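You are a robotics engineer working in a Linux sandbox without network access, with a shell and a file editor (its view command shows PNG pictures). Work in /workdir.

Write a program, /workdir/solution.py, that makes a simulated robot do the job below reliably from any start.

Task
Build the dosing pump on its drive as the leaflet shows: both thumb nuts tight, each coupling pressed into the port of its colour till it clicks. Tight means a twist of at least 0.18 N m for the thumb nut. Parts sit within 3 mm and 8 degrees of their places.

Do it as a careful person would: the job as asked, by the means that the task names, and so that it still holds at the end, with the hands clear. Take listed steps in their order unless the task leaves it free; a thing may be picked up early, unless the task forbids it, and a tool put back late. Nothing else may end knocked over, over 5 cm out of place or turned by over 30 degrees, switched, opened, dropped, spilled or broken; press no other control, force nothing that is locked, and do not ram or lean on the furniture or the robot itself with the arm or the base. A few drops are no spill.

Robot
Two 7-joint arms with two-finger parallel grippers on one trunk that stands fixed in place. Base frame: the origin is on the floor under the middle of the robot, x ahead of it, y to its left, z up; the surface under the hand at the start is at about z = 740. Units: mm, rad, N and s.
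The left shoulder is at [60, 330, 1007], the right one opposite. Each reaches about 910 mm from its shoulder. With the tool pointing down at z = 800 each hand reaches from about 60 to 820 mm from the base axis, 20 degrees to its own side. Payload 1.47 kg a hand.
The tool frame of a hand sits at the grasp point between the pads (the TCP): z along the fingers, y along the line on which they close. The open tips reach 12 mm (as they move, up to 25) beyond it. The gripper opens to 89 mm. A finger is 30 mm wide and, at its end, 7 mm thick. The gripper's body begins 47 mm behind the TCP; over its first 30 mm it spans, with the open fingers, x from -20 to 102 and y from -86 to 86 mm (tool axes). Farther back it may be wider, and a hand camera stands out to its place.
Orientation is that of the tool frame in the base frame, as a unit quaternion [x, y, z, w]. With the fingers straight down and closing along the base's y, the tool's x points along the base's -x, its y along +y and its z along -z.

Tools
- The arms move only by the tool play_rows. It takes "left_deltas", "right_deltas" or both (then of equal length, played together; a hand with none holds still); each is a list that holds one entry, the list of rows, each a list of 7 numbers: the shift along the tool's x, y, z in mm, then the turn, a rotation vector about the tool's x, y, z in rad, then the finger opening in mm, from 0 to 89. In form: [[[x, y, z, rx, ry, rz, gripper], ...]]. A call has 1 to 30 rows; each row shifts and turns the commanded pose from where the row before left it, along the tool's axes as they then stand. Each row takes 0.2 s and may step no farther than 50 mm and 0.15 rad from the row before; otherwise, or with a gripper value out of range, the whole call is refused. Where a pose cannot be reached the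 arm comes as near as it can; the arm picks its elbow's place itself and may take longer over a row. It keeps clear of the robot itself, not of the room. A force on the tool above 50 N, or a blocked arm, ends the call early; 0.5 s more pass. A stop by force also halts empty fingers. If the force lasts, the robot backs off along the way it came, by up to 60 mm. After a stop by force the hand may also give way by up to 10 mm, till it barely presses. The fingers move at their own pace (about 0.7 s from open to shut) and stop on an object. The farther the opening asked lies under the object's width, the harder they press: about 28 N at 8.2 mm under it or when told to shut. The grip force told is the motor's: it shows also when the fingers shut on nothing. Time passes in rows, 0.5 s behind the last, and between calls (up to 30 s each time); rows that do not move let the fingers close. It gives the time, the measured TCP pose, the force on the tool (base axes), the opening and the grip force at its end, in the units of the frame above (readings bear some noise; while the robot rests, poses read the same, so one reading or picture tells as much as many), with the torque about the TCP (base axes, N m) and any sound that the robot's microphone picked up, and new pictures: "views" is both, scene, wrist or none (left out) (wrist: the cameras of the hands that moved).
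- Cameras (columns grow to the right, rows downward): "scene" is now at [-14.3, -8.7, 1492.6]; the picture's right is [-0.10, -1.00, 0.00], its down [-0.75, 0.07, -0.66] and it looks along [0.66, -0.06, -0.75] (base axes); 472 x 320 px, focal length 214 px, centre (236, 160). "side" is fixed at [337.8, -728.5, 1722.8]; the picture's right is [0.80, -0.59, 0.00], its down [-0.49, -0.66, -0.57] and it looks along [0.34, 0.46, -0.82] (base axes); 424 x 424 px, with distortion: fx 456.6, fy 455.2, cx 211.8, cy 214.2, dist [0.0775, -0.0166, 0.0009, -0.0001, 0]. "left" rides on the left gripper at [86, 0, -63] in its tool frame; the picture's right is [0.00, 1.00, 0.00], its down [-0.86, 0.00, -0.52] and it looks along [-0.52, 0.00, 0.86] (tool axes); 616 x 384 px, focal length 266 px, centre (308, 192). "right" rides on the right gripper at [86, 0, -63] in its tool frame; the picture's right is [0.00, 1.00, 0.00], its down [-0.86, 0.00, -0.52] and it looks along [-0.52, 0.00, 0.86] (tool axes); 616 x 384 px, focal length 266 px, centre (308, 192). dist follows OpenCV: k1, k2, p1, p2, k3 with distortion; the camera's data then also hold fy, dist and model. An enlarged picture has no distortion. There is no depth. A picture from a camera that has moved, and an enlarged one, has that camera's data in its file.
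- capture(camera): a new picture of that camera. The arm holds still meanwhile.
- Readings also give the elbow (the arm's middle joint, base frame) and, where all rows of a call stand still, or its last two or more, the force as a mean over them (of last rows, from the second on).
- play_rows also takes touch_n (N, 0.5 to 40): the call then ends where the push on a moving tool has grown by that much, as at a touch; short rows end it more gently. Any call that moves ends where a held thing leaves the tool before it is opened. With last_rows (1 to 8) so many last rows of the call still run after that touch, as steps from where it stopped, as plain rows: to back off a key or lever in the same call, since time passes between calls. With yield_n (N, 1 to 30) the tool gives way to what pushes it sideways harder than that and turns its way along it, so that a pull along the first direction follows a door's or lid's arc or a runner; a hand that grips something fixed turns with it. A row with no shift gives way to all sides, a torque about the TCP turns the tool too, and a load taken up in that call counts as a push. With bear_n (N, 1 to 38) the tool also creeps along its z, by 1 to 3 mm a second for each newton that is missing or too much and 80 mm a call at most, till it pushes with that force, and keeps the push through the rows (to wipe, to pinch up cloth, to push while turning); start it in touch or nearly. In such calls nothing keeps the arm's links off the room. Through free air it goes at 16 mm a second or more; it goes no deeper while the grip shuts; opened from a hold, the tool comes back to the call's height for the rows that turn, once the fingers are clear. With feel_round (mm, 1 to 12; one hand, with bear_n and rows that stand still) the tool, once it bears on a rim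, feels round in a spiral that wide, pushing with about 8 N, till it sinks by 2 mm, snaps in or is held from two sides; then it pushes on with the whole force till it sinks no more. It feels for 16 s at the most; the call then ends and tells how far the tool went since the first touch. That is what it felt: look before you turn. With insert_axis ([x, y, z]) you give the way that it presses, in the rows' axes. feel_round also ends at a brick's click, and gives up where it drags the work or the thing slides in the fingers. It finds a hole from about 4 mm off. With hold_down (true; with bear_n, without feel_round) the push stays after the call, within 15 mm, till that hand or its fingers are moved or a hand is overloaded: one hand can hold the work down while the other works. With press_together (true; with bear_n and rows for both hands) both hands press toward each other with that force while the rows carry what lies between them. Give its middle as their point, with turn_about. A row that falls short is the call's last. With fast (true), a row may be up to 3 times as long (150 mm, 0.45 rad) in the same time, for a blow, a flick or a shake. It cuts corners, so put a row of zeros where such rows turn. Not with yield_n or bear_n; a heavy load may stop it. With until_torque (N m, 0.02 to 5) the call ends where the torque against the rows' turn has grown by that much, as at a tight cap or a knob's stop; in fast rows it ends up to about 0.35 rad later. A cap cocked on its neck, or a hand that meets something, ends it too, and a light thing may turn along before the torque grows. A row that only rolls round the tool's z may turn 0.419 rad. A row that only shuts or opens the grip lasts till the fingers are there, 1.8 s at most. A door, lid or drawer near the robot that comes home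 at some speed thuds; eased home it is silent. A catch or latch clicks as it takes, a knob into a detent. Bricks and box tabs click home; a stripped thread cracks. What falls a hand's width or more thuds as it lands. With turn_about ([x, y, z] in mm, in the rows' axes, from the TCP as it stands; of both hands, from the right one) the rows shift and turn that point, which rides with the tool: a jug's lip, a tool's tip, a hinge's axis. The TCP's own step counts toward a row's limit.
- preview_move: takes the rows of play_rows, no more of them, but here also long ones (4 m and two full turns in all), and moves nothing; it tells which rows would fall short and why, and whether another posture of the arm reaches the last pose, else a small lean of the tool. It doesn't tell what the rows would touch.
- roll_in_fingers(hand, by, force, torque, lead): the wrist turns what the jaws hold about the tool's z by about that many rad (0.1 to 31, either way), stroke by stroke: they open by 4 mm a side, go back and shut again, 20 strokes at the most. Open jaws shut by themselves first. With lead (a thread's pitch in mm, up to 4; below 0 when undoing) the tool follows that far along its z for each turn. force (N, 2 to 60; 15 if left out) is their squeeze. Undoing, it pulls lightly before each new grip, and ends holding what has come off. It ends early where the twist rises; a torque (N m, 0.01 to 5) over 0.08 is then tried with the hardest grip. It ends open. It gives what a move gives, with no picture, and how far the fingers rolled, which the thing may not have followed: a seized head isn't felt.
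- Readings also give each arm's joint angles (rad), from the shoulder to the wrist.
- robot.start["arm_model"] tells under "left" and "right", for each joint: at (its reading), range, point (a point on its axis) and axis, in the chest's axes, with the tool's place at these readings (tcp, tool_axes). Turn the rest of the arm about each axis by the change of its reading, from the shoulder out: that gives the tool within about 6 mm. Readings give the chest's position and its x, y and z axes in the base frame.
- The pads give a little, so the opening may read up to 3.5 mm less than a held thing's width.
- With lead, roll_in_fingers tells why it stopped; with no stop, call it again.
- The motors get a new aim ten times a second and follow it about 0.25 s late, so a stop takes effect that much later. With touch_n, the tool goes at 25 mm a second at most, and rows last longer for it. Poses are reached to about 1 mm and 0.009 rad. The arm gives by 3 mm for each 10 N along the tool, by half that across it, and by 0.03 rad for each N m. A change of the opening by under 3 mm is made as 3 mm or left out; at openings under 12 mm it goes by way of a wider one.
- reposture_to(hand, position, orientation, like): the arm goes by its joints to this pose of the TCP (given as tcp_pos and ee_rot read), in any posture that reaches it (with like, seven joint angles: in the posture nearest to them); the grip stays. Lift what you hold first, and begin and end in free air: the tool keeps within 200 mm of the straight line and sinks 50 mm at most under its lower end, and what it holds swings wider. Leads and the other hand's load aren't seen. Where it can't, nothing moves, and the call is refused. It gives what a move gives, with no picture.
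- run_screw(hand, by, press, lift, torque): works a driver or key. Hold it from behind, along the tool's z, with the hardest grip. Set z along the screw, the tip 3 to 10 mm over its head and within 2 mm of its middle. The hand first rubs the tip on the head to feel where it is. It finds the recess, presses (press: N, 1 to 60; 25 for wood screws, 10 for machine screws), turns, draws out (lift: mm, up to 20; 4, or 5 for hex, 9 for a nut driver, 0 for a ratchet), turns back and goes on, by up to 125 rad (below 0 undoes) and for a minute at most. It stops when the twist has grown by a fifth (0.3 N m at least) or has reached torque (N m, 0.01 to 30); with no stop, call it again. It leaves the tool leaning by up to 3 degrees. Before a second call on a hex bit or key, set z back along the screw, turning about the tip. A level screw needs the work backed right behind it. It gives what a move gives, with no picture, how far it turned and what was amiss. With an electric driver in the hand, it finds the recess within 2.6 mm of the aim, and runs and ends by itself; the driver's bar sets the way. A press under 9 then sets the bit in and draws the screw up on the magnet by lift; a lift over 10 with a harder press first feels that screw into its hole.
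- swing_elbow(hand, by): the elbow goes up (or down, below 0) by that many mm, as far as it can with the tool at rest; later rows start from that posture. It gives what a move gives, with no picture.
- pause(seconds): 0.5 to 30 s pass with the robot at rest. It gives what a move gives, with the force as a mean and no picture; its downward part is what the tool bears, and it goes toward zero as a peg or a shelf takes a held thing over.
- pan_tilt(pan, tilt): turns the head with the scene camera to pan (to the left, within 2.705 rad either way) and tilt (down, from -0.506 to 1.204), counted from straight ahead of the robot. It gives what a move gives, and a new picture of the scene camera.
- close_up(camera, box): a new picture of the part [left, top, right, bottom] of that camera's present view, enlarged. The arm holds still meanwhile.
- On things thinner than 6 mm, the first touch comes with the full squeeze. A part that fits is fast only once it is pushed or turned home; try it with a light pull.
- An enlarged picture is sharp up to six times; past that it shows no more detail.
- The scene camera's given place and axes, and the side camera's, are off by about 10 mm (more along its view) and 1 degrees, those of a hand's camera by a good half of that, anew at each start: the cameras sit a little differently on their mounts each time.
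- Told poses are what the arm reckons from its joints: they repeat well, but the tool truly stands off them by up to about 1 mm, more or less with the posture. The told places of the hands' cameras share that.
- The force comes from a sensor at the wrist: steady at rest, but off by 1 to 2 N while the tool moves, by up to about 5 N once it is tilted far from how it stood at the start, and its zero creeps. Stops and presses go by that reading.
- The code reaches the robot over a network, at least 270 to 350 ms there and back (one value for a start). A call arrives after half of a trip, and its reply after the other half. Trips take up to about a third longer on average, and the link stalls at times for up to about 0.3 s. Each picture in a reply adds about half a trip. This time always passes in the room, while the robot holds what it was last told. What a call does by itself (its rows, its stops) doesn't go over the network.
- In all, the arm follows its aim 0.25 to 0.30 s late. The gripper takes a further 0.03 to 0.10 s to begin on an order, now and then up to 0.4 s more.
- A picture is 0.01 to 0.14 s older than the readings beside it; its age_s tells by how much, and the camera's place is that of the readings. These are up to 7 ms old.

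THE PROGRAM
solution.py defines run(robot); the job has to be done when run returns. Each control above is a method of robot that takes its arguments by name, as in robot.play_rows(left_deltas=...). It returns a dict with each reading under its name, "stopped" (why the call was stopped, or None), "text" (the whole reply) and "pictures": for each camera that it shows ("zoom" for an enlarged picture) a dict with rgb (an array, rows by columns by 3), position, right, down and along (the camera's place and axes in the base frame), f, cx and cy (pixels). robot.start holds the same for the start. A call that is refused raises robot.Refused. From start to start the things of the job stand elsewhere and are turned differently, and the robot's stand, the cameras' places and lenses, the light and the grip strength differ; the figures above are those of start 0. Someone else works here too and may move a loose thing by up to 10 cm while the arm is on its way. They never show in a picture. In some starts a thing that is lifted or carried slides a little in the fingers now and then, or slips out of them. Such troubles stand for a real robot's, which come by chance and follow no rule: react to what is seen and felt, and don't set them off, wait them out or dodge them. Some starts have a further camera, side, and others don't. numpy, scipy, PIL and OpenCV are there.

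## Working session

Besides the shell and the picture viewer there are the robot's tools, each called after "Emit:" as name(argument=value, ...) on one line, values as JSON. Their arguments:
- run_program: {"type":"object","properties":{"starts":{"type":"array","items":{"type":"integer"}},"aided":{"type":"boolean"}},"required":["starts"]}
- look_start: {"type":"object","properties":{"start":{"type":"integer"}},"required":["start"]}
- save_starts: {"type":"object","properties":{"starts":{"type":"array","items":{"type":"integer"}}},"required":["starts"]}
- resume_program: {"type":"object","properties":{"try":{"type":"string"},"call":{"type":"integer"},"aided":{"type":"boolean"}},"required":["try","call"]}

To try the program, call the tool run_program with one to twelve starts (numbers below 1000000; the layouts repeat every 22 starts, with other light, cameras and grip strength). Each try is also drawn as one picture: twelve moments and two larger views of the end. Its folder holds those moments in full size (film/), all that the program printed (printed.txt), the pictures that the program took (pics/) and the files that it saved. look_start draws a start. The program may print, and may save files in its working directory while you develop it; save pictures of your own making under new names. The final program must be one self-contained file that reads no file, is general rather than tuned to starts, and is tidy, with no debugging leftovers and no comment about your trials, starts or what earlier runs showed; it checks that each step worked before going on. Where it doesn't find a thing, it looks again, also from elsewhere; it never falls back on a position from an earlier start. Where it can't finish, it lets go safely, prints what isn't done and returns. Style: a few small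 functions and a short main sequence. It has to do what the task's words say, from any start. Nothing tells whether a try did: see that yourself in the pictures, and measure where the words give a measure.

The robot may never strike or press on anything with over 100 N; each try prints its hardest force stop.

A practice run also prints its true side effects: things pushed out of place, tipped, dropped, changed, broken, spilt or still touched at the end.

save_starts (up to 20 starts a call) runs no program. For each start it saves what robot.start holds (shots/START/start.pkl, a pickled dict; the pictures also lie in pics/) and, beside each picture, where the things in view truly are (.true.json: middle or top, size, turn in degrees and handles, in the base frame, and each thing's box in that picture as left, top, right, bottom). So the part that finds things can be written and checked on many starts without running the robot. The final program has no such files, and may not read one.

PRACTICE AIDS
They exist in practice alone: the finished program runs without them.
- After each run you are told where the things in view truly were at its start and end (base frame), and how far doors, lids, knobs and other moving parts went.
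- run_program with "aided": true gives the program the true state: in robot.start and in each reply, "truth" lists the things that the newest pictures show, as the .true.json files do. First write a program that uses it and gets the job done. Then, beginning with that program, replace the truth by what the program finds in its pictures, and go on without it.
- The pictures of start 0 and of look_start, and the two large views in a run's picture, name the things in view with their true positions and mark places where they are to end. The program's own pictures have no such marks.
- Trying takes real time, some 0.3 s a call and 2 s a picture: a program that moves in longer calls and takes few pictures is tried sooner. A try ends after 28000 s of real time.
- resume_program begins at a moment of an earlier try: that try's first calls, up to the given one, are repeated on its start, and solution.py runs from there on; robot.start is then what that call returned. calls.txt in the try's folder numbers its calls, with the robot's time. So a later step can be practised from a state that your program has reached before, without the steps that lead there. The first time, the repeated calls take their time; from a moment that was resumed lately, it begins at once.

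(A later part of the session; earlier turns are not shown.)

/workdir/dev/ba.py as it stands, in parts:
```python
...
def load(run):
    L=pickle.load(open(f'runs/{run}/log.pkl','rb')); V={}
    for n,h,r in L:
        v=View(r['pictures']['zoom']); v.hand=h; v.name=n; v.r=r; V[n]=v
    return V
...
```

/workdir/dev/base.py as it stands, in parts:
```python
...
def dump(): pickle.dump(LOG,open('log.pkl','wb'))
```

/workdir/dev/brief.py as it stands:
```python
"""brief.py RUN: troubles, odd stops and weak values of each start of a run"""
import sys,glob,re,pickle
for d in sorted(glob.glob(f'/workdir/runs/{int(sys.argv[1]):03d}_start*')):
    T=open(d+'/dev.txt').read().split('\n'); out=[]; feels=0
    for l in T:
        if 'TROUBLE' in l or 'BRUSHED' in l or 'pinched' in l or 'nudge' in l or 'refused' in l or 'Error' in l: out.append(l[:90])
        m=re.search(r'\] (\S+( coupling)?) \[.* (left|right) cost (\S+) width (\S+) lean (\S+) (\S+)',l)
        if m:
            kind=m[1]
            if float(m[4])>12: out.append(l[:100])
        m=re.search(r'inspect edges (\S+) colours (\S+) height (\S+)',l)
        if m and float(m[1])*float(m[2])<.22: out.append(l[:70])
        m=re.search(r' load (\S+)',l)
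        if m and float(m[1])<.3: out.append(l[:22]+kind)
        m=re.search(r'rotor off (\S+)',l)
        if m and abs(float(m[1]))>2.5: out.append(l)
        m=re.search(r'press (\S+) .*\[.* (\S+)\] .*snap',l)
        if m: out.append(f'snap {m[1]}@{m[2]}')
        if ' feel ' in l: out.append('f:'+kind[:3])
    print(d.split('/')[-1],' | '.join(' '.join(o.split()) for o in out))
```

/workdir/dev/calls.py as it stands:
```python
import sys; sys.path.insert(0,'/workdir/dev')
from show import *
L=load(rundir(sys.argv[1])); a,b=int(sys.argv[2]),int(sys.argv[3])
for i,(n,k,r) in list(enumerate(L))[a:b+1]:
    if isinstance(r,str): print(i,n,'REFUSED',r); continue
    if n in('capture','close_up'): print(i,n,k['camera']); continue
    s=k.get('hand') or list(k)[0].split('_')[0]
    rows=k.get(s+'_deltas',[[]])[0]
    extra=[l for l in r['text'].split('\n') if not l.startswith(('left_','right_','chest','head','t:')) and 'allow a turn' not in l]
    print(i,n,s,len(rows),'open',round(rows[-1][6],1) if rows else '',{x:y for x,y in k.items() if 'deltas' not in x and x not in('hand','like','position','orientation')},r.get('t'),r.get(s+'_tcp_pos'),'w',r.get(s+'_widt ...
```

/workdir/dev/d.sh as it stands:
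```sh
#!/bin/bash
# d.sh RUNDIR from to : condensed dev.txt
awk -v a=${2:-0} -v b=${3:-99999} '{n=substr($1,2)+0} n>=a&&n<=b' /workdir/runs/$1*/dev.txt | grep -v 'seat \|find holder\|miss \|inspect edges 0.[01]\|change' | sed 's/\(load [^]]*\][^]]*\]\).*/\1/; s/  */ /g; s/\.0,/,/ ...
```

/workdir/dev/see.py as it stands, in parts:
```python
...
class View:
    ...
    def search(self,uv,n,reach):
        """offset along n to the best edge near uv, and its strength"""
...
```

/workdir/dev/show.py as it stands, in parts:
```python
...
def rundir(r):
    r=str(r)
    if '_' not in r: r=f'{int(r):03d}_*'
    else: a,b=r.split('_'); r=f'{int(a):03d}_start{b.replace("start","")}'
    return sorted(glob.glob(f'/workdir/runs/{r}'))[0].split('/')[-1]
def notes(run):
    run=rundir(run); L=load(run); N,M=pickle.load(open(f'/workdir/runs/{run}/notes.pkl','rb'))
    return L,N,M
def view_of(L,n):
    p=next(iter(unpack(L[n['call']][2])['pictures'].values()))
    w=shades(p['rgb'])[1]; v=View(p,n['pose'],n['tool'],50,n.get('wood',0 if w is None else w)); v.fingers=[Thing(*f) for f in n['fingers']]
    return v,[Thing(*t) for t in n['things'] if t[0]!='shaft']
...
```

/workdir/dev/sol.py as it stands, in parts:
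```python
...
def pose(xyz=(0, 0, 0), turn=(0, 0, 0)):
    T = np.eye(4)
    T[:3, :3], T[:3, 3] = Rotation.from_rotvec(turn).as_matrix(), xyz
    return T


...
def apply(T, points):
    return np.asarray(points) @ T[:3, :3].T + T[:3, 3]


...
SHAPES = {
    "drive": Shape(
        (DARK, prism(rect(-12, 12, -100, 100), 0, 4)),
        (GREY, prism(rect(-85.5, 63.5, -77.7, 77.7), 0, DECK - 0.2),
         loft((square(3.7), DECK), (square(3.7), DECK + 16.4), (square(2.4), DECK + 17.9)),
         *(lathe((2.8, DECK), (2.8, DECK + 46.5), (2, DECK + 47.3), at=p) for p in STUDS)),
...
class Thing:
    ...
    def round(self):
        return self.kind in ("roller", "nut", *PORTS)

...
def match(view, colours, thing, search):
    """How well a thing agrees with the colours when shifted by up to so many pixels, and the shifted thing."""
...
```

Emit:
run_program(starts=[34,35,36,37,38,39,44,45], aided=true)

```text
start 34: the program ran to its end; ended at 1096 s after 327 calls; force stops 0; side effects: none; picture: runs/052_start34/film.png
truly, at the start (base frame, mm): pump rotor middle [389.0, 97.0, 753.0], turned -24.0 degrees; pump roller middle [437.0, -169.0, 748.0], turned 54.0 degrees; pump roller middle [619.0, -27.0, 748.0], turned 91.0 degrees; pump roller middle [702.0, -137.0, 748.0], turned -168.0 degrees; pump roller middle [448.0, -212.0, 748.0], turned 162.0 degrees; rotor plate middle [717.0, -191.0, 750.0], turned -84.0 degrees; pump housing middle [444.0, -390.0, 753.0], turned 49.0 degrees; tube cassette middle [651.0, -643.0, 752.0], turned -135.0 degrees; pump cover middle [721.0, -429.0, 750.0], turned -85.0 degrees; thumb nut middle [725.0, 194.0, 749.0], turned 34.0 degrees; thumb nut middle [751.0, -86.0, 749.0], turned 43.0 degrees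; inlet coupling middle [690.0, 265.0, 748.0], turned 148.0 degrees; outlet coupling middle [618.0, 124.0, 748.0], turned 147.0 degrees; coupling holder middle [720.0, 70.0, 751.0], turned -90.0 degrees
truly, at the end (base frame, mm): pump rotor middle [610.0, -210.0, 808.0], turned 1.0 degrees; pump roller middle [594.0, -226.0, 807.0], turned 72.0 degrees; pump roller middle [625.0, -194.0, 807.0], turned 90.0 degrees; pump roller middle [627.0, -226.0, 807.0], turned 120.0 degrees; rotor plate middle [610.0, -210.0, 826.0], turned -90.0 degrees; pump housing middle [616.0, -210.0, 808.0], turned -90.0 degrees; tube cassette middle [597.0, -210.0, 807.0], turned -90.0 degrees; pump cover middle [616.0, -210.0, 832.0], turned -90.0 degrees; thumb nut middle [610.0, -268.0, 835.0], turned -39.0 degrees; thumb nut middle [610.0, -152.0, 835.0], turned 33.0 degrees; inlet coupling middle [553.0, -180.0, 828.0], turned -164.0 degrees; outlet coupling middle [553.0, -240.0, 828.0], turned -165.0 degrees
calls 328 cpu 135

start 35: the program ran to its end; ended at 1198 s after 358 calls; force stops 0; side effects: none; picture: runs/052_start35/film.png
truly, at the start (base frame, mm): pump rotor middle [398.0, -88.0, 753.0], turned -9.0 degrees; pump roller middle [509.0, 208.0, 748.0], turned 136.0 degrees; pump roller middle [546.0, -122.0, 748.0], turned 12.0 degrees; pump roller middle [625.0, 6.0, 748.0], turned -104.0 degrees; pump roller middle [780.0, 174.0, 748.0], turned -68.0 degrees; rotor plate middle [709.0, -6.0, 750.0], turned -109.0 degrees; pump housing middle [512.0, -291.0, 753.0], turned -31.0 degrees; tube cassette middle [744.0, -577.0, 752.0], turned -146.0 degrees; pump cover middle [739.0, -340.0, 750.0], turned 118.0 degrees; thumb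 nut middle [518.0, 118.0, 749.0], turned 103.0 degrees; thumb nut middle [740.0, 270.0, 749.0], turned 156.0 degrees; inlet coupling middle [787.0, 75.0, 748.0], turned 3.0 degrees; outlet coupling middle [651.0, 181.0, 748.0], turned 16.0 degrees
truly, at the end (base frame, mm): pump rotor middle [660.0, -159.0, 808.0], turned 0.0 degrees; pump roller middle [644.0, -176.0, 807.0], turned -101.0 degrees; pump roller middle [644.0, -143.0, 807.0], turned -36.0 degrees; pump roller middle [676.0, -143.0, 807.0], turned -105.0 degrees; pump roller middle [677.0, -175.0, 807.0], turned -67.0 degrees; rotor plate middle [660.0, -160.0, 826.0], turned -90.0 degrees; pump housing middle [665.0, -160.0, 808.0], turned -90.0 degrees; tube cassette middle [646.0, -160.0, 807.0], turned -90.0 degrees; pump cover middle [666.0, -160.0, 832.0], turned -90.0 degrees; thumb nut middle [660.0, -102.0, 835.0], turned 70.0 degrees; thumb nut middle [660.0, -218.0, 835.0], turned 66.0 degrees; inlet coupling middle [602.0, -130.0, 828.0], turned 138.0 degrees; outlet coupling middle [603.0, -190.0, 828.0], turned -165.0 degrees
calls 359 cpu 132

start 36: the program ran to its end; ended at 1087 s after 341 calls; force stops 0; side effects: none; picture: runs/052_start36/film.png
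truly, at the start (base frame, mm): pump rotor middle [827.0, 289.0, 753.0], turned -117.0 degrees; pump roller middle [462.0, -65.0, 748.0], turned -101.0 degrees; pump roller middle [699.0, 55.0, 748.0], turned 102.0 degrees; pump roller middle [741.0, -151.0, 748.0], turned -148.0 degrees; pump roller middle [643.0, 93.0, 748.0], turned -46.0 degrees; rotor plate middle [636.0, 200.0, 750.0], turned -38.0 degrees; pump housing middle [395.0, -184.0, 753.0], turned 18.0 degrees; tube cassette middle [523.0, -560.0, 752.0], turned 125.0 degrees; pump cover middle [677.0, -372.0, 750.0], turned 133.0 degrees; thumb nut middle [624.0, 48.0, 749.0], turned 29.0 degrees; thumb nut middle [542.0, 38.0, 749.0], turned 67.0 degrees; inlet coupling middle [745.0, 113.0, 748.0], turned -110.0 degrees; outlet coupling middle [534.0, 124.0, 748.0], turned -89.0 degrees
truly, at the end (base frame, mm): pump rotor middle [610.0, -110.0, 808.0], turned -178.0 degrees; pump roller middle [593.0, -95.0, 807.0], turned -164.0 degrees; pump roller middle [627.0, -126.0, 807.0], turned 62.0 degrees; pump roller middle [626.0, -93.0, 807.0], turned -118.0 degrees; pump roller middle [594.0, -127.0, 807.0], turned -166.0 degrees; rotor plate middle [610.0, -110.0, 826.0], turned -90.0 degrees; pump housing middle [615.0, -110.0, 808.0], turned -90.0 degrees; tube cassette middle [595.0, -110.0, 807.0], turned -90.0 degrees; pump cover middle [615.0, -109.0, 832.0], turned -90.0 degrees; thumb nut middle [610.0, -168.0, 835.0], turned 18.0 degrees; thumb nut middle [610.0, -52.0, 835.0], turned 66.0 degrees; inlet coupling middle [552.0, -80.0, 828.0], turned -159.0 degrees; outlet coupling middle [551.0, -139.0, 828.0], turned 150.0 degrees
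calls 342 cpu 148

start 37: the program ran to its end; ended at 1073 s after 316 calls; force stops 0; side effects: none; picture: runs/052_start37/film.png
truly, at the start (base frame, mm): pump rotor middle [438.0, 160.0, 753.0], turned 32.0 degrees; pump roller middle [769.0, -91.0, 748.0], turned -82.0 degrees; pump roller middle [671.0, 265.0, 748.0], turned 49.0 degrees; pump roller middle [862.0, 178.0, 748.0], turned 45.0 degrees; pump roller middle [677.0, 150.0, 748.0], turned -160.0 degrees; rotor plate middle [644.0, 88.0, 750.0], turned -72.0 degrees; pump housing middle [542.0, -256.0, 753.0], turned 142.0 degrees; tube cassette middle [747.0, -558.0, 752.0], turned -80.0 degrees; pump cover middle [726.0, -365.0, 750.0], turned -85.0 degrees; thumb nut middle [584.0, 85.0, 749.0], turned -107.0 degrees; thumb nut middle [582.0, 150.0, 749.0], turned -12.0 degrees; inlet coupling middle [734.0, 64.0, 748.0], turned -142.0 degrees; outlet coupling middle [724.0, 235.0, 748.0], turned 108.0 degrees
truly, at the end (base frame, mm): pump rotor middle [660.0, -109.0, 808.0], turned 1.0 degrees; pump roller middle [676.0, -93.0, 807.0], turned -67.0 degrees; pump roller middle [644.0, -127.0, 807.0], turned 109.0 degrees; pump roller middle [676.0, -125.0, 807.0], turned 16.0 degrees; pump roller middle [643.0, -94.0, 807.0], turned -175.0 degrees; rotor plate middle [660.0, -109.0, 826.0], turned -88.0 degrees; pump housing middle [665.0, -109.0, 808.0], turned -90.0 degrees; tube cassette middle [647.0, -109.0, 807.0], turned -90.0 degrees; pump cover middle [665.0, -109.0, 832.0], turned -90.0 degrees; thumb nut middle [660.0, -52.0, 835.0], turned -115.0 degrees; thumb nut middle [660.0, -168.0, 835.0], turned -47.0 degrees; inlet coupling middle [603.0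, -79.0, 828.0], turned -144.0 degrees; outlet coupling middle [603.0, -139.0, 829.0], turned -165.0 degrees
calls 317 cpu 133

start 38: the program ran to its end; ended at 1188 s after 373 calls; force stops 1, the hardest at 50 N; side effects: none; picture: runs/052_start38/film.png
truly, at the start (base frame, mm): pump rotor middle [613.0, 118.0, 753.0], turned 152.0 degrees; pump roller middle [634.0, 224.0, 748.0], turned 117.0 degrees; pump roller middle [477.0, 207.0, 748.0], turned 87.0 degrees; pump roller middle [745.0, -86.0, 748.0], turned -87.0 degrees; pump roller middle [640.0, 17.0, 748.0], turned -123.0 degrees; rotor plate middle [823.0, 181.0, 750.0], turned 59.0 degrees; pump housing middle [421.0, -253.0, 753.0], turned 23.0 degrees; tube cassette middle [570.0, -531.0, 752.0], turned 156.0 degrees; pump cover middle [680.0, -287.0, 750.0], turned -161.0 degrees; thumb nut middle [636.0, 380.0, 749.0], turned -146.0 degrees; thumb nut middle [417.0, 51.0, 749.0], turned -71.0 degrees; inlet coupling middle [712.0, 300.0, 748.0], turned -4.0 degrees; outlet coupling middle [589.0, 371.0, 748.0], turned 99.0 degrees; coupling holder middle [720.0, 170.0, 751.0], turned -90.0 degrees
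truly, at the end (base frame, mm): pump rotor middle [610.0, -110.0, 808.0], turned -177.0 degrees; pump roller middle [593.0, -95.0, 807.0], turned 106.0 degrees; pump roller middle [627.0, -125.0, 807.0], turned -175.0 degrees; pump roller middle [595.0, -127.0, 807.0], turned 123.0 degrees; rotor plate middle [610.0, -110.0, 826.0], turned 3.0 degrees; pump housing middle [615.0, -111.0, 808.0], turned -90.0 degrees; tube cassette middle [595.0, -110.0, 807.0], turned -90.0 degrees; pump cover middle [616.0, -110.0, 832.0], turned -90.0 degrees; thumb nut middle [610.0, -168.0, 835.0], turned -146.0 degrees; thumb nut middle [610.0, -52.0, 835.0], turned -75.0 degrees; inlet coupling middle [552.0, -80.0, 828.0], turned -164.0 degrees; outlet coupling middle [552.0, -140.0, 828.0], turned -144.0 degrees; coupling holder middle [720.0, 170.0, 751.0], turned -90.0 degrees
roller, try 1: the roller is not in the fingers
calls 374 cpu 163

start 39: the program ran to its end; ended at 2492 s after 765 calls; force stops 0; side effects: pump nut on the floor; picture: runs/052_start39/film.png
truly, at the start (base frame, mm): pump rotor middle [652.0, 37.0, 753.0], turned -124.0 degrees; pump roller middle [698.0, -92.0, 748.0], turned 145.0 degrees; pump roller middle [677.0, 275.0, 748.0], turned -153.0 degrees; pump roller middle [775.0, 249.0, 748.0], turned -95.0 degrees; pump roller middle [502.0, -55.0, 748.0], turned 127.0 degrees; rotor plate middle [546.0, 228.0, 750.0], turned -148.0 degrees; pump housing middle [474.0, -320.0, 753.0], turned 3.0 degrees; tube cassette middle [753.0, -488.0, 752.0], turned -178.0 degrees; pump cover middle [721.0, -308.0, 750.0], turned 118.0 degrees; thumb nut middle [579.0, 115.0, 749.0], turned 62.0 degrees; thumb nut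 middle [610.0, 219.0, 749.0], turned -99.0 degrees; inlet coupling middle [760.0, 48.0, 748.0], turned 43.0 degrees; outlet coupling middle [728.0, 336.0, 748.0], turned 133.0 degrees
truly, at the end (base frame, mm): pump rotor middle [610.0, -110.0, 808.0], turned -178.0 degrees; pump roller middle [625.0, -94.0, 807.0], turned 165.0 degrees; pump roller middle [593.0, -95.0, 807.0], turned -166.0 degrees; pump roller middle [594.0, -126.0, 807.0], turned 146.0 degrees; pump roller middle [626.0, -126.0, 807.0], turned -68.0 degrees; rotor plate middle [610.0, -110.0, 826.0], turned -88.0 degrees; pump housing middle [616.0, -110.0, 809.0], turned -90.0 degrees; tube cassette middle [594.0, -111.0, 807.0], turned -90.0 degrees; pump cover middle [616.0, -110.0, 832.0], turned -90.0 degrees; thumb nut middle [1007.0, 1684.0, 9.0], turned -83.0 degrees; thumb nut middle [610.0, -52.0, 835.0], turned -107.0 degrees; inlet coupling middle [760.0, 48.0, 748.0], turned 43.0 degrees; outlet coupling middle [728.0, 336.0, 748.0], turned 133.0 degrees; coupling holder middle [720.0, 170.0, 751.0], turned -90.0 degrees
roller, try 1: the roller is not where it was
nut, try 1: the nut slipped out of the fingers
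nut, try 1: no hand gets at the nut
nut, try 2: no hand gets at the nut
nut, try 3: no hand gets at the nut
nut, try 4: no hand gets at the nut
nut, try 5: no hand gets at the nut
nut, try 6: no hand gets at the nut
nut, try 7: no hand gets at the nut
nut, try 8: the nut is not where it was
Stopped: gave up on the nut. Not done: nut, inlet coupling, outlet coupling.
calls 766 cpu 1595

start 44: the program ran to its end; ended at 1414 s after 455 calls; force stops 0; side effects: none; picture: runs/052_start44/film.png
truly, at the start (base frame, mm): pump rotor middle [767.0, -26.0, 753.0], turned 16.0 degrees; pump roller middle [493.0, -6.0, 748.0], turned -146.0 degrees; pump roller middle [762.0, 278.0, 748.0], turned 8.0 degrees; pump roller middle [684.0, 204.0, 748.0], turned -94.0 degrees; rotor plate middle [647.0, 151.0, 750.0], turned -177.0 degrees; pump housing middle [541.0, -414.0, 753.0], turned 110.0 degrees; tube cassette middle [692.0, -618.0, 752.0], turned 88.0 degrees; pump cover middle [785.0, -371.0, 750.0], turned -88.0 degrees; thumb nut middle [556.0, -85.0, 749.0], turned 77.0 degrees; thumb nut middle [550.0, 7.0, 749.0], turned -37.0 degrees; inlet coupling middle [824.0, 126.0, 748.0], turned -76.0 degrees; outlet coupling middle [564.0, 249.0, 748.0], turned -39.0 degrees
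truly, at the end (base frame, mm): pump rotor middle [660.0, -160.0, 808.0], turned 0.0 degrees; pump roller middle [676.0, -144.0, 807.0], turned -143.0 degrees; pump roller middle [643.0, -144.0, 807.0], turned -36.0 degrees; pump roller middle [644.0, -176.0, 807.0], turned -93.0 degrees; pump roller middle [676.0, -176.0, 807.0], turned -134.0 degrees; rotor plate middle [660.0, -160.0, 826.0], turned 179.0 degrees; pump housing middle [666.0, -160.0, 808.0], turned -90.0 degrees; tube cassette middle [647.0, -160.0, 807.0], turned -90.0 degrees; pump cover middle [665.0, -160.0, 832.0], turned -90.0 degrees; thumb nut middle [660.0, -218.0, 835.0], turned 70.0 degrees; thumb nut middle [660.0, -102.0, 835.0], turned -46.0 degrees; inlet coupling middle [603.0, -130.0, 828.0], turned -138.0 degrees; outlet coupling middle [603.0, -190.0, 828.0], turned 161.0 degrees
nut, try 1: the nut is not in the fingers
outlet coupling, try 1: the left arm did not arrive (None)
calls 456 cpu 159

start 45: the program ran to its end; ended at 995 s after 315 calls; force stops 0; side effects: none; picture: runs/052_start45/film.png
truly, at the start (base frame, mm): pump rotor middle [366.0, 142.0, 753.0], turned -179.0 degrees; pump roller middle [516.0, 239.0, 748.0], turned 176.0 degrees; pump roller middle [775.0, -38.0, 748.0], turned 9.0 degrees; pump roller middle [754.0, -93.0, 748.0], turned 107.0 degrees; pump roller middle [374.0, -32.0, 748.0], turned 89.0 degrees; rotor plate middle [452.0, -139.0, 750.0], turned -17.0 degrees; pump housing middle [543.0, -314.0, 753.0], turned 3.0 degrees; tube cassette middle [419.0, -507.0, 752.0], turned 119.0 degrees; pump cover middle [714.0, -287.0, 750.0], turned -78.0 degrees; thumb nut middle [695.0, -68.0, 749.0], turned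 -59.0 degrees; thumb nut middle [481.0, -15.0, 749.0], turned -64.0 degrees; inlet coupling middle [641.0, 320.0, 748.0], turned -7.0 degrees; outlet coupling middle [609.0, 170.0, 748.0], turned 34.0 degrees; coupling holder middle [720.0, 170.0, 751.0], turned -90.0 degrees
truly, at the end (base frame, mm): pump rotor middle [610.0, -109.0, 808.0], turned 180.0 degrees; pump roller middle [626.0, -94.0, 807.0], turned 176.0 degrees; pump roller middle [626.0, -126.0, 807.0], turned -52.0 degrees; pump roller middle [593.0, -126.0, 807.0], turned 106.0 degrees; pump roller middle [594.0, -93.0, 807.0], turned 104.0 degrees; rotor plate middle [609.0, -109.0, 826.0], turned 0.0 degrees; pump housing middle [616.0, -110.0, 808.0], turned -90.0 degrees; tube cassette middle [596.0, -111.0, 807.0], turned -90.0 degrees; pump cover middle [615.0, -110.0, 832.0], turned -90.0 degrees; thumb nut middle [610.0, -168.0, 835.0], turned -41.0 degrees; thumb nut middle [610.0, -52.0, 835.0], turned -60.0 degrees; inlet coupling middle [552.0, -81.0, 829.0], turned -165.0 degrees; outlet coupling middle [552.0, -141.0, 828.0], turned -148.0 degrees; coupling holder middle [720.0, 170.0, 751.0], turned -90.0 degrees
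calls 316 cpu 132
```

```bash
cd /workdir; python3 dev/brief.py 52
```

```text
052_start34 f:rot | [133] rotor off -4.98 | f:inl | snap -0.07@25.7 | f:out
052_start35 [130] load 0.21 [-0.plate | [133] load 0.28 [-1.plate | f:pla | [143] load 0.29 [ 0.plate | f:pla | f:hou | f:cov | f:nut | f:inl | snap -0.55@26.2 | snap -0.18@875.4
052_start36 [143] rotor off -5.71 | snap -0.10@25.5 | snap -0.22@876.6
052_start37 f:rot | f:inl | snap -0.36@875.4 | snap 0.62@14.6
052_start38 [55] TROUBLE the roller is not in the fingers | [63] inspect edges 0.14 colours 0.00 height 14.52 | [177] rotor off -2.90 | f:nut | f:nut | snap 0.15@32.1 | f:out | snap 0.35@2.1
052_start39 [93] TROUBLE the roller is not where it was | [101] inspect edges 0.07 colours 0.00 height 6.17 | [236] TROUBLE the nut slipped out of the fingers | [244] inspect edges 0.05 colours 0.59 height -0.61 | [329] TROUBLE no hand gets at the nut | [338] inspect edges 0.05 colours 0.16 height 15.97 | [395] TROUBLE no hand gets at the nut | [399] inspect edges 0.05 colours 0.22 height 12.21 | [455] TROUBLE no hand gets at the nut | [459] inspect edges 0.05 colours 0.21 height 12.11 | [515] TROUBLE no hand gets at the nut | [519] inspect edges 0.06 colours 0.17 height 17.58 | [575] TROUBLE no hand gets at the nut | [579] inspect edges 0.05 colours 0.22 height 11.83 | [635] TROUBLE no hand gets at the nut | [639] inspect edges 0.05 colours 0.20 height 12.76 | [695] TROUBLE no hand gets at the nut | [699] inspect edges 0.06 colours 0.21 height 12.65 | [755] nut [533.04 -37.67 748.73] right cost 12.05 width 25.70 lean 10.00 direct | [759] TROUBLE the nut is not where it was
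052_start44 [148] rotor off 2.89 | [233] TROUBLE the nut is not in the fingers | [236] BRUSHED [ 0.9 0.4 -42.6] [1.5 1.7 0.9] | [242] inspect edges 0.07 colours 0.25 height 12.76 | snap 0.09@26.1 | f:out | f:out | [373] TROUBLE the left arm did not arrive (None) | f:out | snap -0.14@32.5
052_start45 f:rot | snap 0.30@30.8 | f:out | snap 0.66@25.2
```

```bash
cd /workdir; ls -la runs/052_start39 | head -12; W=170 dev/d.sh 052_start39 222 345 | grep -v 'find [io]\| roll ' | head -50
```

```text
total 87960
drwxr-xr-x  4 agent agent     4096 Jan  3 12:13 .
drwxr-xr-x 98 agent agent     4096 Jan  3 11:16 ..
-rw-r--r--  1 agent agent    17400 Jan  1  1970 calls.txt
-rw-r--r--  1 agent agent    34362 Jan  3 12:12 dev.txt
drwxr-xr-x  2 agent agent     4096 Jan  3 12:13 film
-rw-r--r--  1 agent agent  1248229 Jan  1  1970 film.png
-rw-r--r--  1 agent agent 87303523 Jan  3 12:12 log.pkl
-rw-r--r--  1 agent agent  1335071 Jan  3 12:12 notes.pkl
drwxr-xr-x  2 agent agent    24576 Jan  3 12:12 pics
-rw-r--r--  1 agent agent      481 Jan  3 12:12 printed.txt
-rw-r--r--  1 agent agent    73931 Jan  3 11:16 solution.py
[222] load 0.4 [-0.0 0.3 -0.7] [ 0.1 0.0 -0.0]
[224] lower 25.9 left 1.9 [-0.5 -0.2 0.7] True
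[224] seated -1.02
[228] inspect edges 0.4 colours 0.5 height -1.36
[228] nut [576.1 113.4 749.3] right cost 0.8 width 25.7 lean 0.0 direct
[231] seen 1.6 [579.5 114.2 749.3] [ 3.3 0.7 -0.0]
[231] find nut [(1.61, [579, 114, 749], 1), (1.31, [579, 116, 751], 1), (1.21, [576, 111, 749], -1), (1.2, [579, 113, 753], 0)]
[233] grip 25.3 25.7 [-0.2 0.1 0.3]
[235] load 0.5 [-0.5 0.3 -0.2] [ 0.0 -0.9 -0.0]
[236] TROUBLE the nut slipped out of the fingers
[247] find nut [(0.75, [370, -434, 753], 0), (0.47, [678, -101, 753], 0)]
[267] find nut [(1.33, [607, 217, 748], 1), (1.25, [608, 219, 751], 1), (1.11, [608, 217, 749], -1), (1.11, [609, 217, 752], 0), (0.63, [999, -182, 751], 1), (0.56, [527,
[267] find nut [(0.69, [708, 118, 751], 1), (0.63, [724, 96, 771], 1), (0.63, [999, -182, 751], 1), (0.58, [584, -91, 839], 1), (0.56, [698, 96, 771], 1), (0.54, [808, 21
[285] find nut [(1.43, [607, 217, 748], 1), (1.26, [609, 218, 749], 1), (1.2, [607, 215, 752], 0), (1.07, [607, 221, 749], -1), (0.64, [203, 269, 751], 1), (0.59, [200, 2
[285] find nut [(0.65, [694, 199, 751], 1), (0.64, [203, 269, 751], 1), (0.61, [645, -112, 841], 0), (0.59, [200, 269, 748], 1), (0.58, [616, -114, 855], 1), (0.57, [694,
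[303] find nut [(1.46, [607, 217, 748], 1), (1.34, [608, 218, 749], 1), (1.23, [607, 219, 751], 0), (1.18, [607, 218, 751], -1), (0.64, [528, -182, 753], 0), (0.63, [531,
[303] find nut [(0.92, [533, -40, 753], 0), (0.67, [715, 115, 751], 1), (0.6, [571, -107, 841], 0), (0.56, [575, -103, 840], 1), (0.51, [694, 104, 770], 1), (0.5, [716, 1
[304] nut [607.1 217.0 747.5] left cost 0.8 width 25.7 lean 0.0 direct
[307] seen 1.4 [608.9 217.7 748. ] [1.8 0.6 0.4]
[307] find nut [(1.57, [609, 218, 749], 1), (1.28, [611, 219, 751], 1), (1.13, [608, 218, 753], 0), (1.11, [606, 219, 749], -1)]
[309] grip 25.6 25.7 [-0.2 0.2 -0.5]
[311] load 0.5 [-1.4 0.3 0.4] [ 0.3 -0.9 -0. ]
[314] load 0.4 [ 0.2 -0.1 -0.3] [ 0.1 -0.0 0. ]
[316] lower 14.3 left 1.6 [-0.4 0. -0.3] True
[316] seated 5.17
[320] inspect edges 0.4 colours 0.9 height 6.35
[323] lower 25 left -0.8 [-0.1 0. -0.6] False
[329] inspect edges 0.5 colours 0.9 height -0.14
[329] TROUBLE no hand gets at the nut
```

```bash
cd /workdir; cat > dev/tr.py <<'E'
"""tr.py run name a b: truth of a thing by call"""
import sys; sys.path.insert(0,'/workdir/dev')
from show import *
L=load(rundir(sys.argv[1])); last=None
for c in range(int(sys.argv[3]),min(len(L),int(sys.argv[4])+1)):
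    r=L[c][2]
    if isinstance(r,dict) and r.get('truth'):
        s=[([int(v) for v in x['centre']],x['tilt'],int(x['yaw'])) for x in r['truth'] if sys.argv[2] in x['name']]
        if s!=last: print(c,r.get('t'),s)
        last=s
E
OMP_NUM_THREADS=1 python3 dev/tr.py 52_39 nut 222 280; OMP_NUM_THREADS=1 python3 dev/calls.py 52_39 232 240 | cut -c1-200
```

```text
222 None [([579, 115, 749], 0, 62), ([610, 219, 749], 0, -99)]
233 609.6 [([579, 115, 749], 0, 61), ([610, 219, 749], 0, -99)]
234 611.4 [([579, 115, 783], 0, 61), ([610, 219, 749], 0, -99)]
236 615.1 [([443, 148, 752], 51, 1), ([610, 219, 749], 0, -99)]
237 None [([380, 255, 753], 90, 111), ([610, 219, 749], 0, -99)]
238 617.4 [([838, 1170, 23], 58, -14), ([610, 219, 749], 0, -99)]
239 620.8 [([1007, 1684, 9], 0, -83), ([610, 219, 749], 0, -99)]
232 play_rows right 12 open 34.7 {'touch_n': 3} 607.9 [579.7, 113.9, 771.9] w 35.8 g 0.0 F [-0.2, 0.2, 0.2]  []
233 play_rows right 3 open 16.7 {} 609.6 [579.8, 113.9, 772.1] w 25.3 g 23.0 F [-0.2, 0.1, 0.3]  []
234 play_rows right 4 open 16.7 {} 611.4 [579.3, 114.2, 806.8] w 25.3 g 22.9 F [-0.2, 0.1, -0.1]  []
235 close_up right
236 play_rows right 13 open 16.7 {} 615.1 [609.0, -42.9, 885.9] w 16.0 g 0.1 F [-0.3, 0.1, 0.2]  ['stopped in row 11 (right hand): the held thing left the tool; the commanded pose is now the measured 
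237 capture right
238 play_rows right 3 open 22.0 {} 617.4 [609.2, -42.6, 885.6] w 22.1 g 0.1 F [-0.1, 0.0, 0.0]  ['heard: thud, thud']
239 play_rows right 12 open 22.0 {'touch_n': 4} 620.8 [608.7, -43.3, 931.5] w 22.1 g 0.0 F [-0.1, -0.1, -0.1]  []
240 play_rows right 6 open 22.0 {} 622.9 [609.2, -42.8, 981.2] w 22.1 g 0.0 F [-0.4, 0.0, -0.2]  []
```

```bash
cd /workdir; cat > dev/slips.py <<'E'
import sys,re; sys.path.insert(0,'/workdir/dev')
from show import *
for f in sorted(glob.glob('/workdir/runs/0*/dev.txt')):
    run=f.split('/')[-2]; T=open(f).read().split('\n')
    if run<'%03d'%int(sys.argv[1]): continue
    for i,l in enumerate(T):
        m=re.match(r'\[(\d+)\] TROUBLE the (.*) slipped',l)
        if not m: continue
        c,k=int(m[1]),m[2]; pat=r'\] '+k+r' \[(.*?)\] (left|right)'
        b=[re.search(pat,x) for x in T[:i]]; b=[x for x in b if x][-1]
        a=[re.search(pat,x) for x in T[i:]]; a=[np.array(x[1].split(),float).round().astype(int).tolist() for x in a if x]
        try: r=load(run)[c][2]; at=r[b[2]+'_tcp_pos']
        except Exception: at=None
        print(run,c,k,'from',np.array(b[1].split(),float).round(),'tcp',at,'later picks',a[:5])
E
OMP_NUM_THREADS=1 python3 dev/slips.py 0; OMP_NUM_THREADS=1 python3 dev/tr.py 52_39 nut 0 0; OMP_NUM_THREADS=1 python3 dev/tr.py 51_29 roller 95 104 | cut -c1-200
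```

```text
029_start20 93 roller from [762.  78. 749.] tcp [719.2, 28.0, 821.6] later picks [[690, -115, 748], [739, 108, 748]]
032_start20 107 roller from [ 689. -115.  748.] tcp None later picks [[688, -127, 748]]
032_start21 149 plate from [509. -63. 750.] tcp None later picks [[454, -59, 750]]
032_start21 375 outlet coupling from [682. 220. 747.] tcp None later picks [[625, 117, 748]]
035_start22 504 inlet coupling from [ 480. -150.  748.] tcp None later picks [[547, -112, 747], [480, -150, 748]]
039_start25 58 roller from [513. -49. 747.] tcp None later picks [[697, 372, 748], [648, 372, 748], [752, 125, 747], [784, 177, 748], [601, 121, 749]]
039_start25 97 roller from [697. 372. 748.] tcp None later picks [[648, 372, 748], [752, 125, 747], [784, 177, 748], [601, 121, 749], [480, -75, 748]]
039_start25 382 housing from [ 681. -223.  753.] tcp None later picks [[681, -203, 753]]
040_start25 20 roller from [554.  56. 749.] tcp [490.4, 61.2, 806.2] later picks [[543, 47, 746]]
051_start28 192 cover from [ 676. -170.  748.] tcp [665.0, -137.1, 853.0] later picks [[669, -147, 748]]
051_start29 97 roller from [564. 377. 748.] tcp [517.5, -31.0, 847.7] later picks [[747, -19, 747], [352, -102, 749], [586, -46, 802]]
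051_start30 156 housing from [ 496. -344.  751.] tcp [482.0, -366.0, 825.0] later picks [[440, -341, 753]]
051_start31 155 housing from [ 601. -302.  753.] tcp [516.1, -239.0, 844.9] later picks [[549, -270, 753]]
052_start39 236 nut from [576. 113. 749.] tcp [609.0, -42.9, 885.9] later picks [[607, 217, 748], [533, -38, 749]]
0 0.0 [([579, 115, 749], 0, 62), ([610, 219, 749], 0, -99)]
95 229.3 [([627, -93, 807], 0, -13), ([566, 378, 783], 0, 82), ([749, -17, 748], 0, -78), ([594, -93, 807], 0, -72)]
97 235.8 [([627, -93, 807], 0, -13), ([436, -88, 749], 90, 10), ([749, -17, 748], 0, -78), ([594, -93, 807], 0, -72)]
98 None [([627, -93, 807], 0, -13), ([407, -93, 749], 90, -170), ([749, -17, 748], 0, -78), ([594, -93, 807], 0, -72)]
99 238.0 [([627, -93, 807], 0, -13), ([354, -102, 749], 90, -170), ([749, -17, 748], 0, -78), ([594, -93, 807], 0, -72)]
```

```bash
cd /workdir; W=150 dev/d.sh 052_start44 226 238 | grep -v ' find '; OMP_NUM_THREADS=1 python3 dev/tr.py 52_44 nut 226 240;  W=150 dev/d.sh 052_start44 345 376 | grep -v ' find '; OMP_NUM_THREADS=1 python3 dev/calls.py 52_44 370 376 | cut -c1-160; OMP_NUM_THREADS=1 python3 dev/tr.py 52_44 outlet 345 376; W=200 dev/d.sh 052_start34 315 330 | grep  'press\|eased'
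```

```text
[228] inspect edges 0.5 colours 1.0 height 0.31
[228] nut [555.5 -85.7 747.9 ] right cost 2.0 width 25.7 lean 10.0 direct
[231] seen 1.1 [555.4 -84.1 747.9] [-0.0 1.6 0.0]
[233] grip 17.2 25.7 [-0.2 1.2 0.6]
[233] TROUBLE the nut is not in the fingers
[236] BRUSHED [ 0.9 0.4 -42.6] [1.5 1.7 0.9]
226 701.2 [([556, -85, 749], 0, 77), ([660, -102, 835], 0, -46)]
232 714.4 [([525, -16, 749], 0, 83), ([660, -102, 835], 0, -46)]
[345] seen 1.6 [563.8 249.0 748.3 ] [0.0 0.3 0.0]
[347] grip 16.8 16.8 [0.4 0.6 1.1]
[349] load 0.4 [0.1 0.0 1.4] [-0.1 -0.0 0. ]
[353] load 0.5 [-0.0 -0.0 -1.0] [ 0.1 -0.4 -0.0]
[355] lower 15.6 left 10.6 [ 0.5 -3.4 3.1] True
[355] seated 11.34
[356] pushed 9.9 [-1.3 -2.6 12.5]
[357] feel 9.3 [ 7.4 -7.4 8.8] ['t: 1169.8', "left joints allow a turn about the tool's z of: [5.236, -0.698]", 'the left tool went since the first to
[358] pushed 8.6 [ 0.6 -2.8 11.9]
[360] load 0.4 [0.3 0.1 2.1] [-0.0 -5.9 0. ]
[364] load 0.4 [ 0.7 -0.2 -0.5] [ 0.1 0.4 -0. ]
[366] lower 15.9 left 13.7 [ 0.5 -3.4 3.1] True
[366] seated 14.14
[367] pushed 14.1 [-0.7 -3.6 11. ]
[368] feel 6.9 [ 0.1 -3.2 3.1] ['t: 1198.4', "left joints allow a turn about the tool's z of: [5.411, -0.698]", 'the left tool went since the first to
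[369] pushed 6.6 [-1. -2.4 11.4]
[371] load 0.4 [1.5 0.1 2.1] [-0.0 2.5 0. ]
[373] TROUBLE the left arm did not arrive (None)
[376] lower 15 left 5.7 [0.5 0.3 1.1] True
370 reposture_to left 0 open  {} 1202.8 [581.7, -197.2, 835.7] w 16.8 g 22.8 F [0.3, -3.5, 3.1]  []
371 close_up left
372 play_rows left 5 open 7.8 {} 1205.5 [581.3, -196.2, 840.2] w 16.8 g 22.3 F [0.8, -2.4, -12.1]  []
373 play_rows left 4 open 7.8 {} 1207.2 [583.5, -194.7, 858.3] w 16.8 g 22.7 F [0.1, -3.2, 2.0]  []
374 capture left
375 play_rows left 26 open 7.8 {} 1214.1 [564.1, 248.8, 778.8] w 16.8 g 22.3 F [0.9, 0.3, 0.7]  []
376 play_rows left 11 open 7.8 {'touch_n': 2} 1216.8 [564.8, 248.6, 769.7] w 16.8 g 22.7 F [0.5, 0.3, 1.1]  ["stopped in row 9 (left hand): the force on the too
345 None [([564, 249, 748], 90, -39)]
347 1133.0 [([564, 249, 749], 90, 43)]
348 1134.7 [([564, 250, 784], 90, 16)]
349 None [([564, 249, 784], 90, 14)]
350 1141.8 [([602, -189, 948], 0, -165)]
351 1144.5 [([602, -188, 847], 0, -165)]
352 None [([601, -188, 847], 0, -165)]
354 1147.4 [([602, -188, 844], 1, -165)]
355 1149.5 [([602, -189, 839], 1, -165)]
356 1152.8 [([602, -189, 838], 2, -165)]
357 1169.8 [([600, -189, 838], 4, -164)]
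358 1173.1 [([602, -189, 837], 4, -163)]
359 1174.2 [([602, -189, 838], 4, -163)]
361 1176.9 [([601, -189, 849], 4, -163)]
362 1178.8 [([601, -189, 850], 1, -164)]
363 None [([601, -189, 849], 1, -164)]
365 1181.8 [([602, -189, 844], 0, -163)]
366 1183.6 [([602, -189, 842], 0, -163)]
367 1186.9 [([602, -190, 842], 2, -163)]
368 1198.4 [([602, -191, 835], 4, -166)]
369 1201.7 [([602, -191, 835], 5, -165)]
372 1205.5 [([602, -190, 839], 4, -165)]
373 1207.2 [([604, -188, 856], 3, -164)]
374 None [([604, -189, 856], 3, -164)]
375 1214.1 [([562, 251, 758], 94, -48)]
376 1216.8 [([563, 251, 749], 94, -48)]
[321] press 5.7 [ 555.1 -239.8 881.2] [-1.4 0. 10.8] ['t: 1079.7', "right joints allow a turn about the tool's z of: [3.142, -3.142]"]
[322] press 4.6 [ 554.6 -240.2 880.1] [-1.5 -0.1 18.8] ['t: 1083.1', "right joints allow a turn about the tool's z of: [3.142, -3.142]"]
[323] press 0.5 [ 553.4 -241. 876. ] [-1.5 0.2 25. ] ['t: 1086.4', "right joints allow a turn about the tool's z of: [3.142, -3.142]", 'heard: snap']
[324] eased [ 552.9 -241.7 876.4] [-1. 0.4 0.3]
```

```bash
cd /workdir; W=150 dev/d.sh 052_start35 123 156 | grep -v ' find '; OMP_NUM_THREADS=1 python3 dev/tr.py 52_35 plate 126 156; OMP_NUM_THREADS=1 python3 dev/tr.py 52_38 roller 48 58 | cut -c1-150; OMP_NUM_THREADS=1 python3 dev/show.py 52_35 125-146 4 0.6
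```

```text
[126] seen 1.4 [708.4 -6.6 749.0] [-0.1 -0.8 -0.3]
[128] grip 15.8 16 [-0.1 0. 0.4]
[130] load 0.2 [-0.8 0.1 1.7] [ 0.3 -0.3 0.2]
[133] load 0.2 [-1.3 -0.1 2.2] [ 0.1 0.6 -0.2]
[135] lower 11.7 left 10.3 [0.7 0.2 0.8] True
[135] seated 6.37
[136] pushed 6.2 [-1.3 0.1 7.7]
[137] feel 5.1 [-3. -2.1 8.8] ['t: 343.8', "right joints allow a turn about the tool's z of: [4.014, -2.967]", 'the right tool went since the first to
[138] pushed 5.1 [-2.4 -2.1 7.6]
[143] load 0.2 [ 0.2 -0.2 -0.7] [-0.0 -0.4 0.2]
[145] lower 10.8 left 7.8 [ 0.4 0.2 -0.1] True
[145] seated 4.60
[146] pushed 4.4 [-2.2 -0.3 7.7]
[147] feel 1.7 [1.3 0.2 7.5] ['t: 377.6', "right joints allow a turn about the tool's z of: [4.014, -2.967]", 'the right tool went since the first tou
[148] rotor off -0.45
[152] inspect edges 0.4 colours 0.8 height 0.06
[152] housing [ 512.0 -290.9 751.4] right cost 3.5 width 27.5 lean 10.0 direct
[155] seen 1.5 [ 511.7 -290.9 752.5] [-0.3 0.0 1.1 ]
126 None [([709, -6, 750], 0, -109)]
128 310.4 [([709, -7, 750], 0, -109)]
129 312.1 [([710, -7, 783], 0, -109)]
131 317.6 [([659, -159, 835], 0, -90)]
133 None [([659, -159, 836], 0, -90)]
134 321.7 [([659, -161, 828], 0, -90)]
135 323.4 [([659, -161, 826], 0, -90)]
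137 343.8 [([660, -159, 826], 0, -90)]
138 347.0 [([661, -159, 826], 0, -90)]
140 349.6 [([661, -159, 834], 0, -90)]
141 351.3 [([659, -161, 833], 1, -90)]
144 355.2 [([659, -160, 829], 1, -89)]
145 357.2 [([659, -160, 826], 0, -89)]
146 360.6 [([661, -160, 826], 0, -89)]
147 377.6 [([660, -159, 826], 0, -90)]
48 120.0 [([634, 224, 748], 0, 117), ([477, 207, 748], 0, 87), ([745, -86, 748], 0, -87), ([640, 17, 748], 0, -123)]
54 139.6 [([634, 224, 748], 0, 117), ([477, 207, 748], 0, 87), ([745, -86, 748], 0, -87), ([634, 112, 748], 0, -120)]
9
```

View /tmp/s.png

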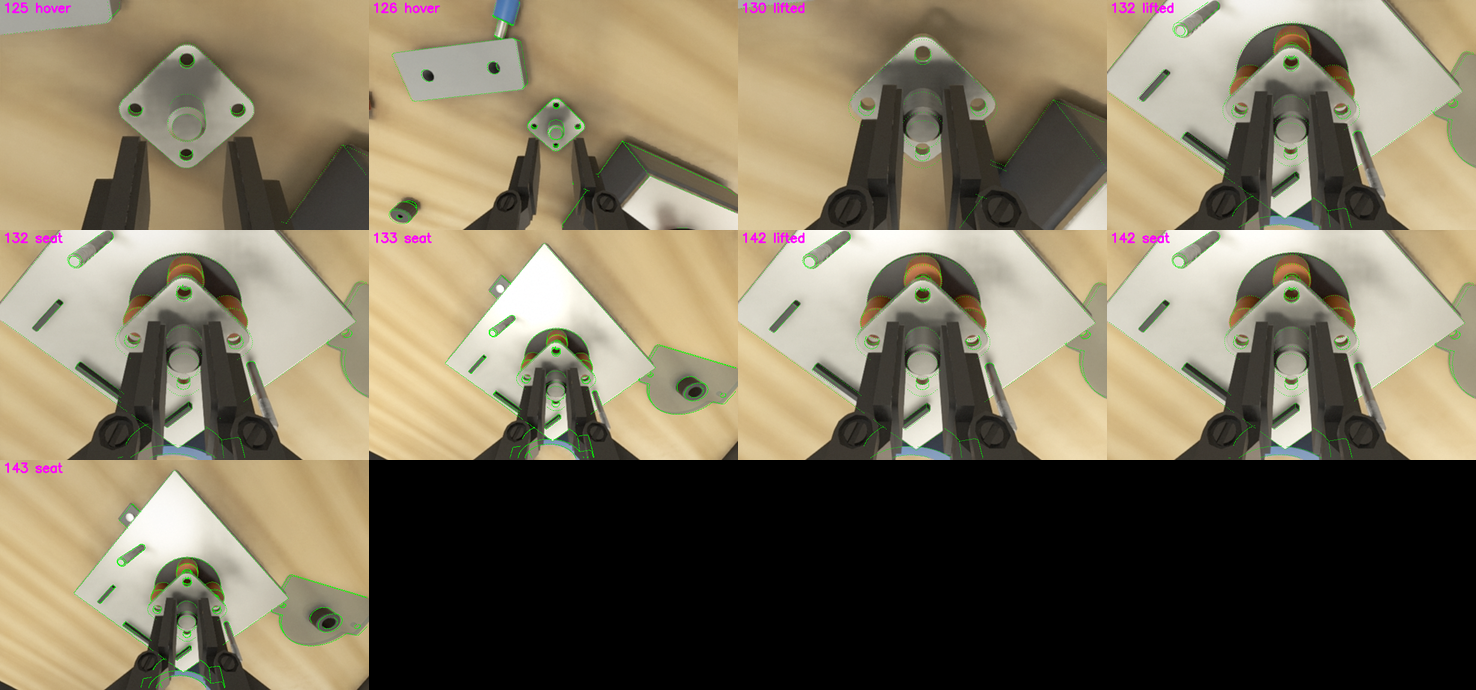

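```bash
cd /workdir; cat > dev/carries.py <<'E'
"""collects carries of aided runs -> /tmp/carries.pkl"""
import sys,re; sys.path.insert(0,'/workdir/dev')
from show import *
np.set_printoptions(precision=1,suppress=True,linewidth=170)
C=[]
for f in sorted(glob.glob('/workdir/runs/05*/log.pkl')):
    run=f.split('/')[-2]; L,N,M=notes(run); T=open(f[:-7]+'dev.txt').read().split('\n')
    if 'truth' not in L[0][2]: continue
    def tool(c,a):
        while a+'_tcp_pos' not in L[c][2]: c-=1
        r=L[c][2]; return pose(r[a+'_tcp_pos'],Rotation.from_quat(r[a+'_ee_rot']).as_rotvec())
    def truth(c,kind,near):
        X=[x for x in L[c][2]['truth'] if x['name'].endswith(kind)]
        return min(X,key=lambda x:norm(x['centre']-near)) if X else None
    cur=None
    for l in T:
        m=re.search(r'\] (\S+( coupling)?) \[.* (left|right) cost (\S+) width (\S+) lean (\S+) (\S+)',l)
        if m: kind,arm=m[1],m[3]; cur=None
        m=re.match(r'\[(\d+)\]   grip',l)
        if m:
            c=int(m[1]); h=[n for n in N if n['tag']=='hover' and n['call']==c-2]
            if not h: continue
            t=Thing(*h[0]['things'][0]); g=tool(c,arm); tr=truth(c,kind,t.middle)
            if tr is None: continue
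            cur=dict(run=run,call=c,kind=kind,held=inv(g)@t.pose,true=apply(inv(g),tr['centre']),looks=[]); C.append(cur)
        if 'seated' in l or 'TROUBLE' in l: cur=None
        m=re.match(r'\[(\d+)\]   load (\S+)',l)
        if m and cur:
            c=int(m[1]); n=[n for n in N if n['tag']=='lifted' and n['call'] in (c,c-1)][0]; v,things=view_of(L,n); views=[v]
            if n['call']<c: views.append(view_of(L,{**n,'call':c})[0])
            g=tool(c,arm); tr=truth(c,kind,things[-1].middle)
            if tr: cur['looks'].append(dict(call=c,views=views,tool=g,things=things,found=float(m[2]),true=apply(inv(g),tr['centre']),tilt=tr['tilt']))
C=[c for c in C if c['looks']]
pickle.dump(C,open('/tmp/carries.pkl','wb')); print(len(C))
for c in C:
    d=[l['true']-c['true'] for l in c['looks']]
    if max(map(norm,d))>2: print(c['run'],c['call'],c['kind'],d,[l['tilt'] for l in c['looks']])
for k in sorted({c['kind'][-8:] for c in C}):
    S=[c for c in C if c['kind'].endswith(k) and len(c['looks'])>1 and norm(c['looks'][-1]['true']-c['true'])<2]
    a=np.array([apply(c['held'],SHAPES[c['kind']].middle)-c['looks'][-1]['true'] for c in S]); b=np.array([apply(inv(c['looks'][-1]['tool']),c['looks'][-1]['things'][-1].middle)-c['looks'][-1]['true'] for c in S])
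    print(k,len(S),'unmeasured',a.mean(0),a.std(0),'measured',b.mean(0),b.std(0))
E
OMP_NUM_THREADS=1 python3 dev/carries.py | sed 's/array//g'; ls -la /tmp/carries.pkl
```

```text
207
050_start27 145 housing [([-0.1, -0. ,  0.5]), ([0.7, 1.8, 0.9])] [0, 0]
051_start28 152 housing [([ 1.1, -1. , 13. ]), ([ 0.2, -0. , 11.4])] [11, 3]
051_start29 117 roller [([-0.1,  0.5,  0.3]), ([ 0.2,  1.4, -1. ]), ([ 1. ,  0.3, -2. ])] [0, 1, 1]
051_start29 343 outlet coupling [([ 0.6,  0.4, -0.3]), ([ 2.7,  0.5, -0.9])] [90, 1]
052_start34 143 housing [([-0.6, -0.1,  0.8]), ([-1.5, -1.4,  0.1])] [0, 1]
052_start35 128 plate [([0. , 0.3, 2.7]), ([-0.4, -0.1,  1.7])] [0, 0]
052_start36 275 inlet coupling [([ 0.7, -0.2, -0.6]), ([ 2.3, -0.5, -1.6])] [90, 1]
052_start37 90 roller [([ 0.8,  0.8, -0.1]), ([2.7, 0.9, 0.7])] [0, 0]
052_start37 245 inlet coupling [([-0.5,  0.1,  0.1]), ([-1.9,  0.9,  1.8])] [90, 2]
052_start37 283 outlet coupling [([-0.3, -0.3,  0.4]), ([1.1, 1.7, 2.5])] [90, 2]
052_start38 189 housing [([-0.4,  0.4,  0.5]), ([-1.9,  0.7,  1.1])] [0, 1]
052_start39 146 roller [([-0. , -0.7,  0.8]), ([-2.3, -0.9,  0.5])] [0, 0]
052_start39 165 plate [([ 0.7, -0.5,  0.6]), ([ 1.7, -1.7, -0.1])] [0, 1]
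052_start39 184 housing [([ 0.1, -0.1,  0.9]), ([-2.5,  0.4,  0.3])] [0, 0]
052_start44 307 inlet coupling [([-0.4,  0.4, -0.3]), ([1. , 1.9, 0.6])] [90, 1]
cassette 15 unmeasured [-0.5 -0.1  0.6] [0.6 0.7 0.7] measured [-0.5 -0.2  0.3] [0.6 0.4 0.6]
coupling 24 unmeasured [-0.1  0.   0.6] [0.7 0.8 0.6] measured [-0.3  0.3  1.1] [0.9 0.5 1.1]
cover 15 unmeasured [-0.5  0.2  0.6] [0.6 0.8 0.9] measured [-0.3  0.3  0.6] [0.4 0.6 0.7]
housing 10 unmeasured [-0.3  0.4  0.9] [0.5 0.6 0.5] measured [-0.5  0.4  0.7] [0.4 0.4 0.4]
nut 29 unmeasured [-0.5  0.1  0.5] [0.6 0.9 0.6] measured [0.  0.1 0.1] [0.7 0.6 0.7]
plate 14 unmeasured [-0.6 -0.   0.8] [0.7 0.7 0.8] measured [ 0.1 -0.   0.2] [1.  0.4 1.5]
roller 57 unmeasured [-0.2  0.3  0.6] [0.9 0.7 0.7] measured [-0.5  0.3  0.8] [0.9 0.6 1.1]
rotor 15 unmeasured [-0.6  0.2  0.9] [0.6 0.8 0.8] measured [-0.8  0.4  1.1] [0.6 0.4 0.7]
-rw-r--r-- 1 agent agent 429859312 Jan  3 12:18 /tmp/carries.pkl
```

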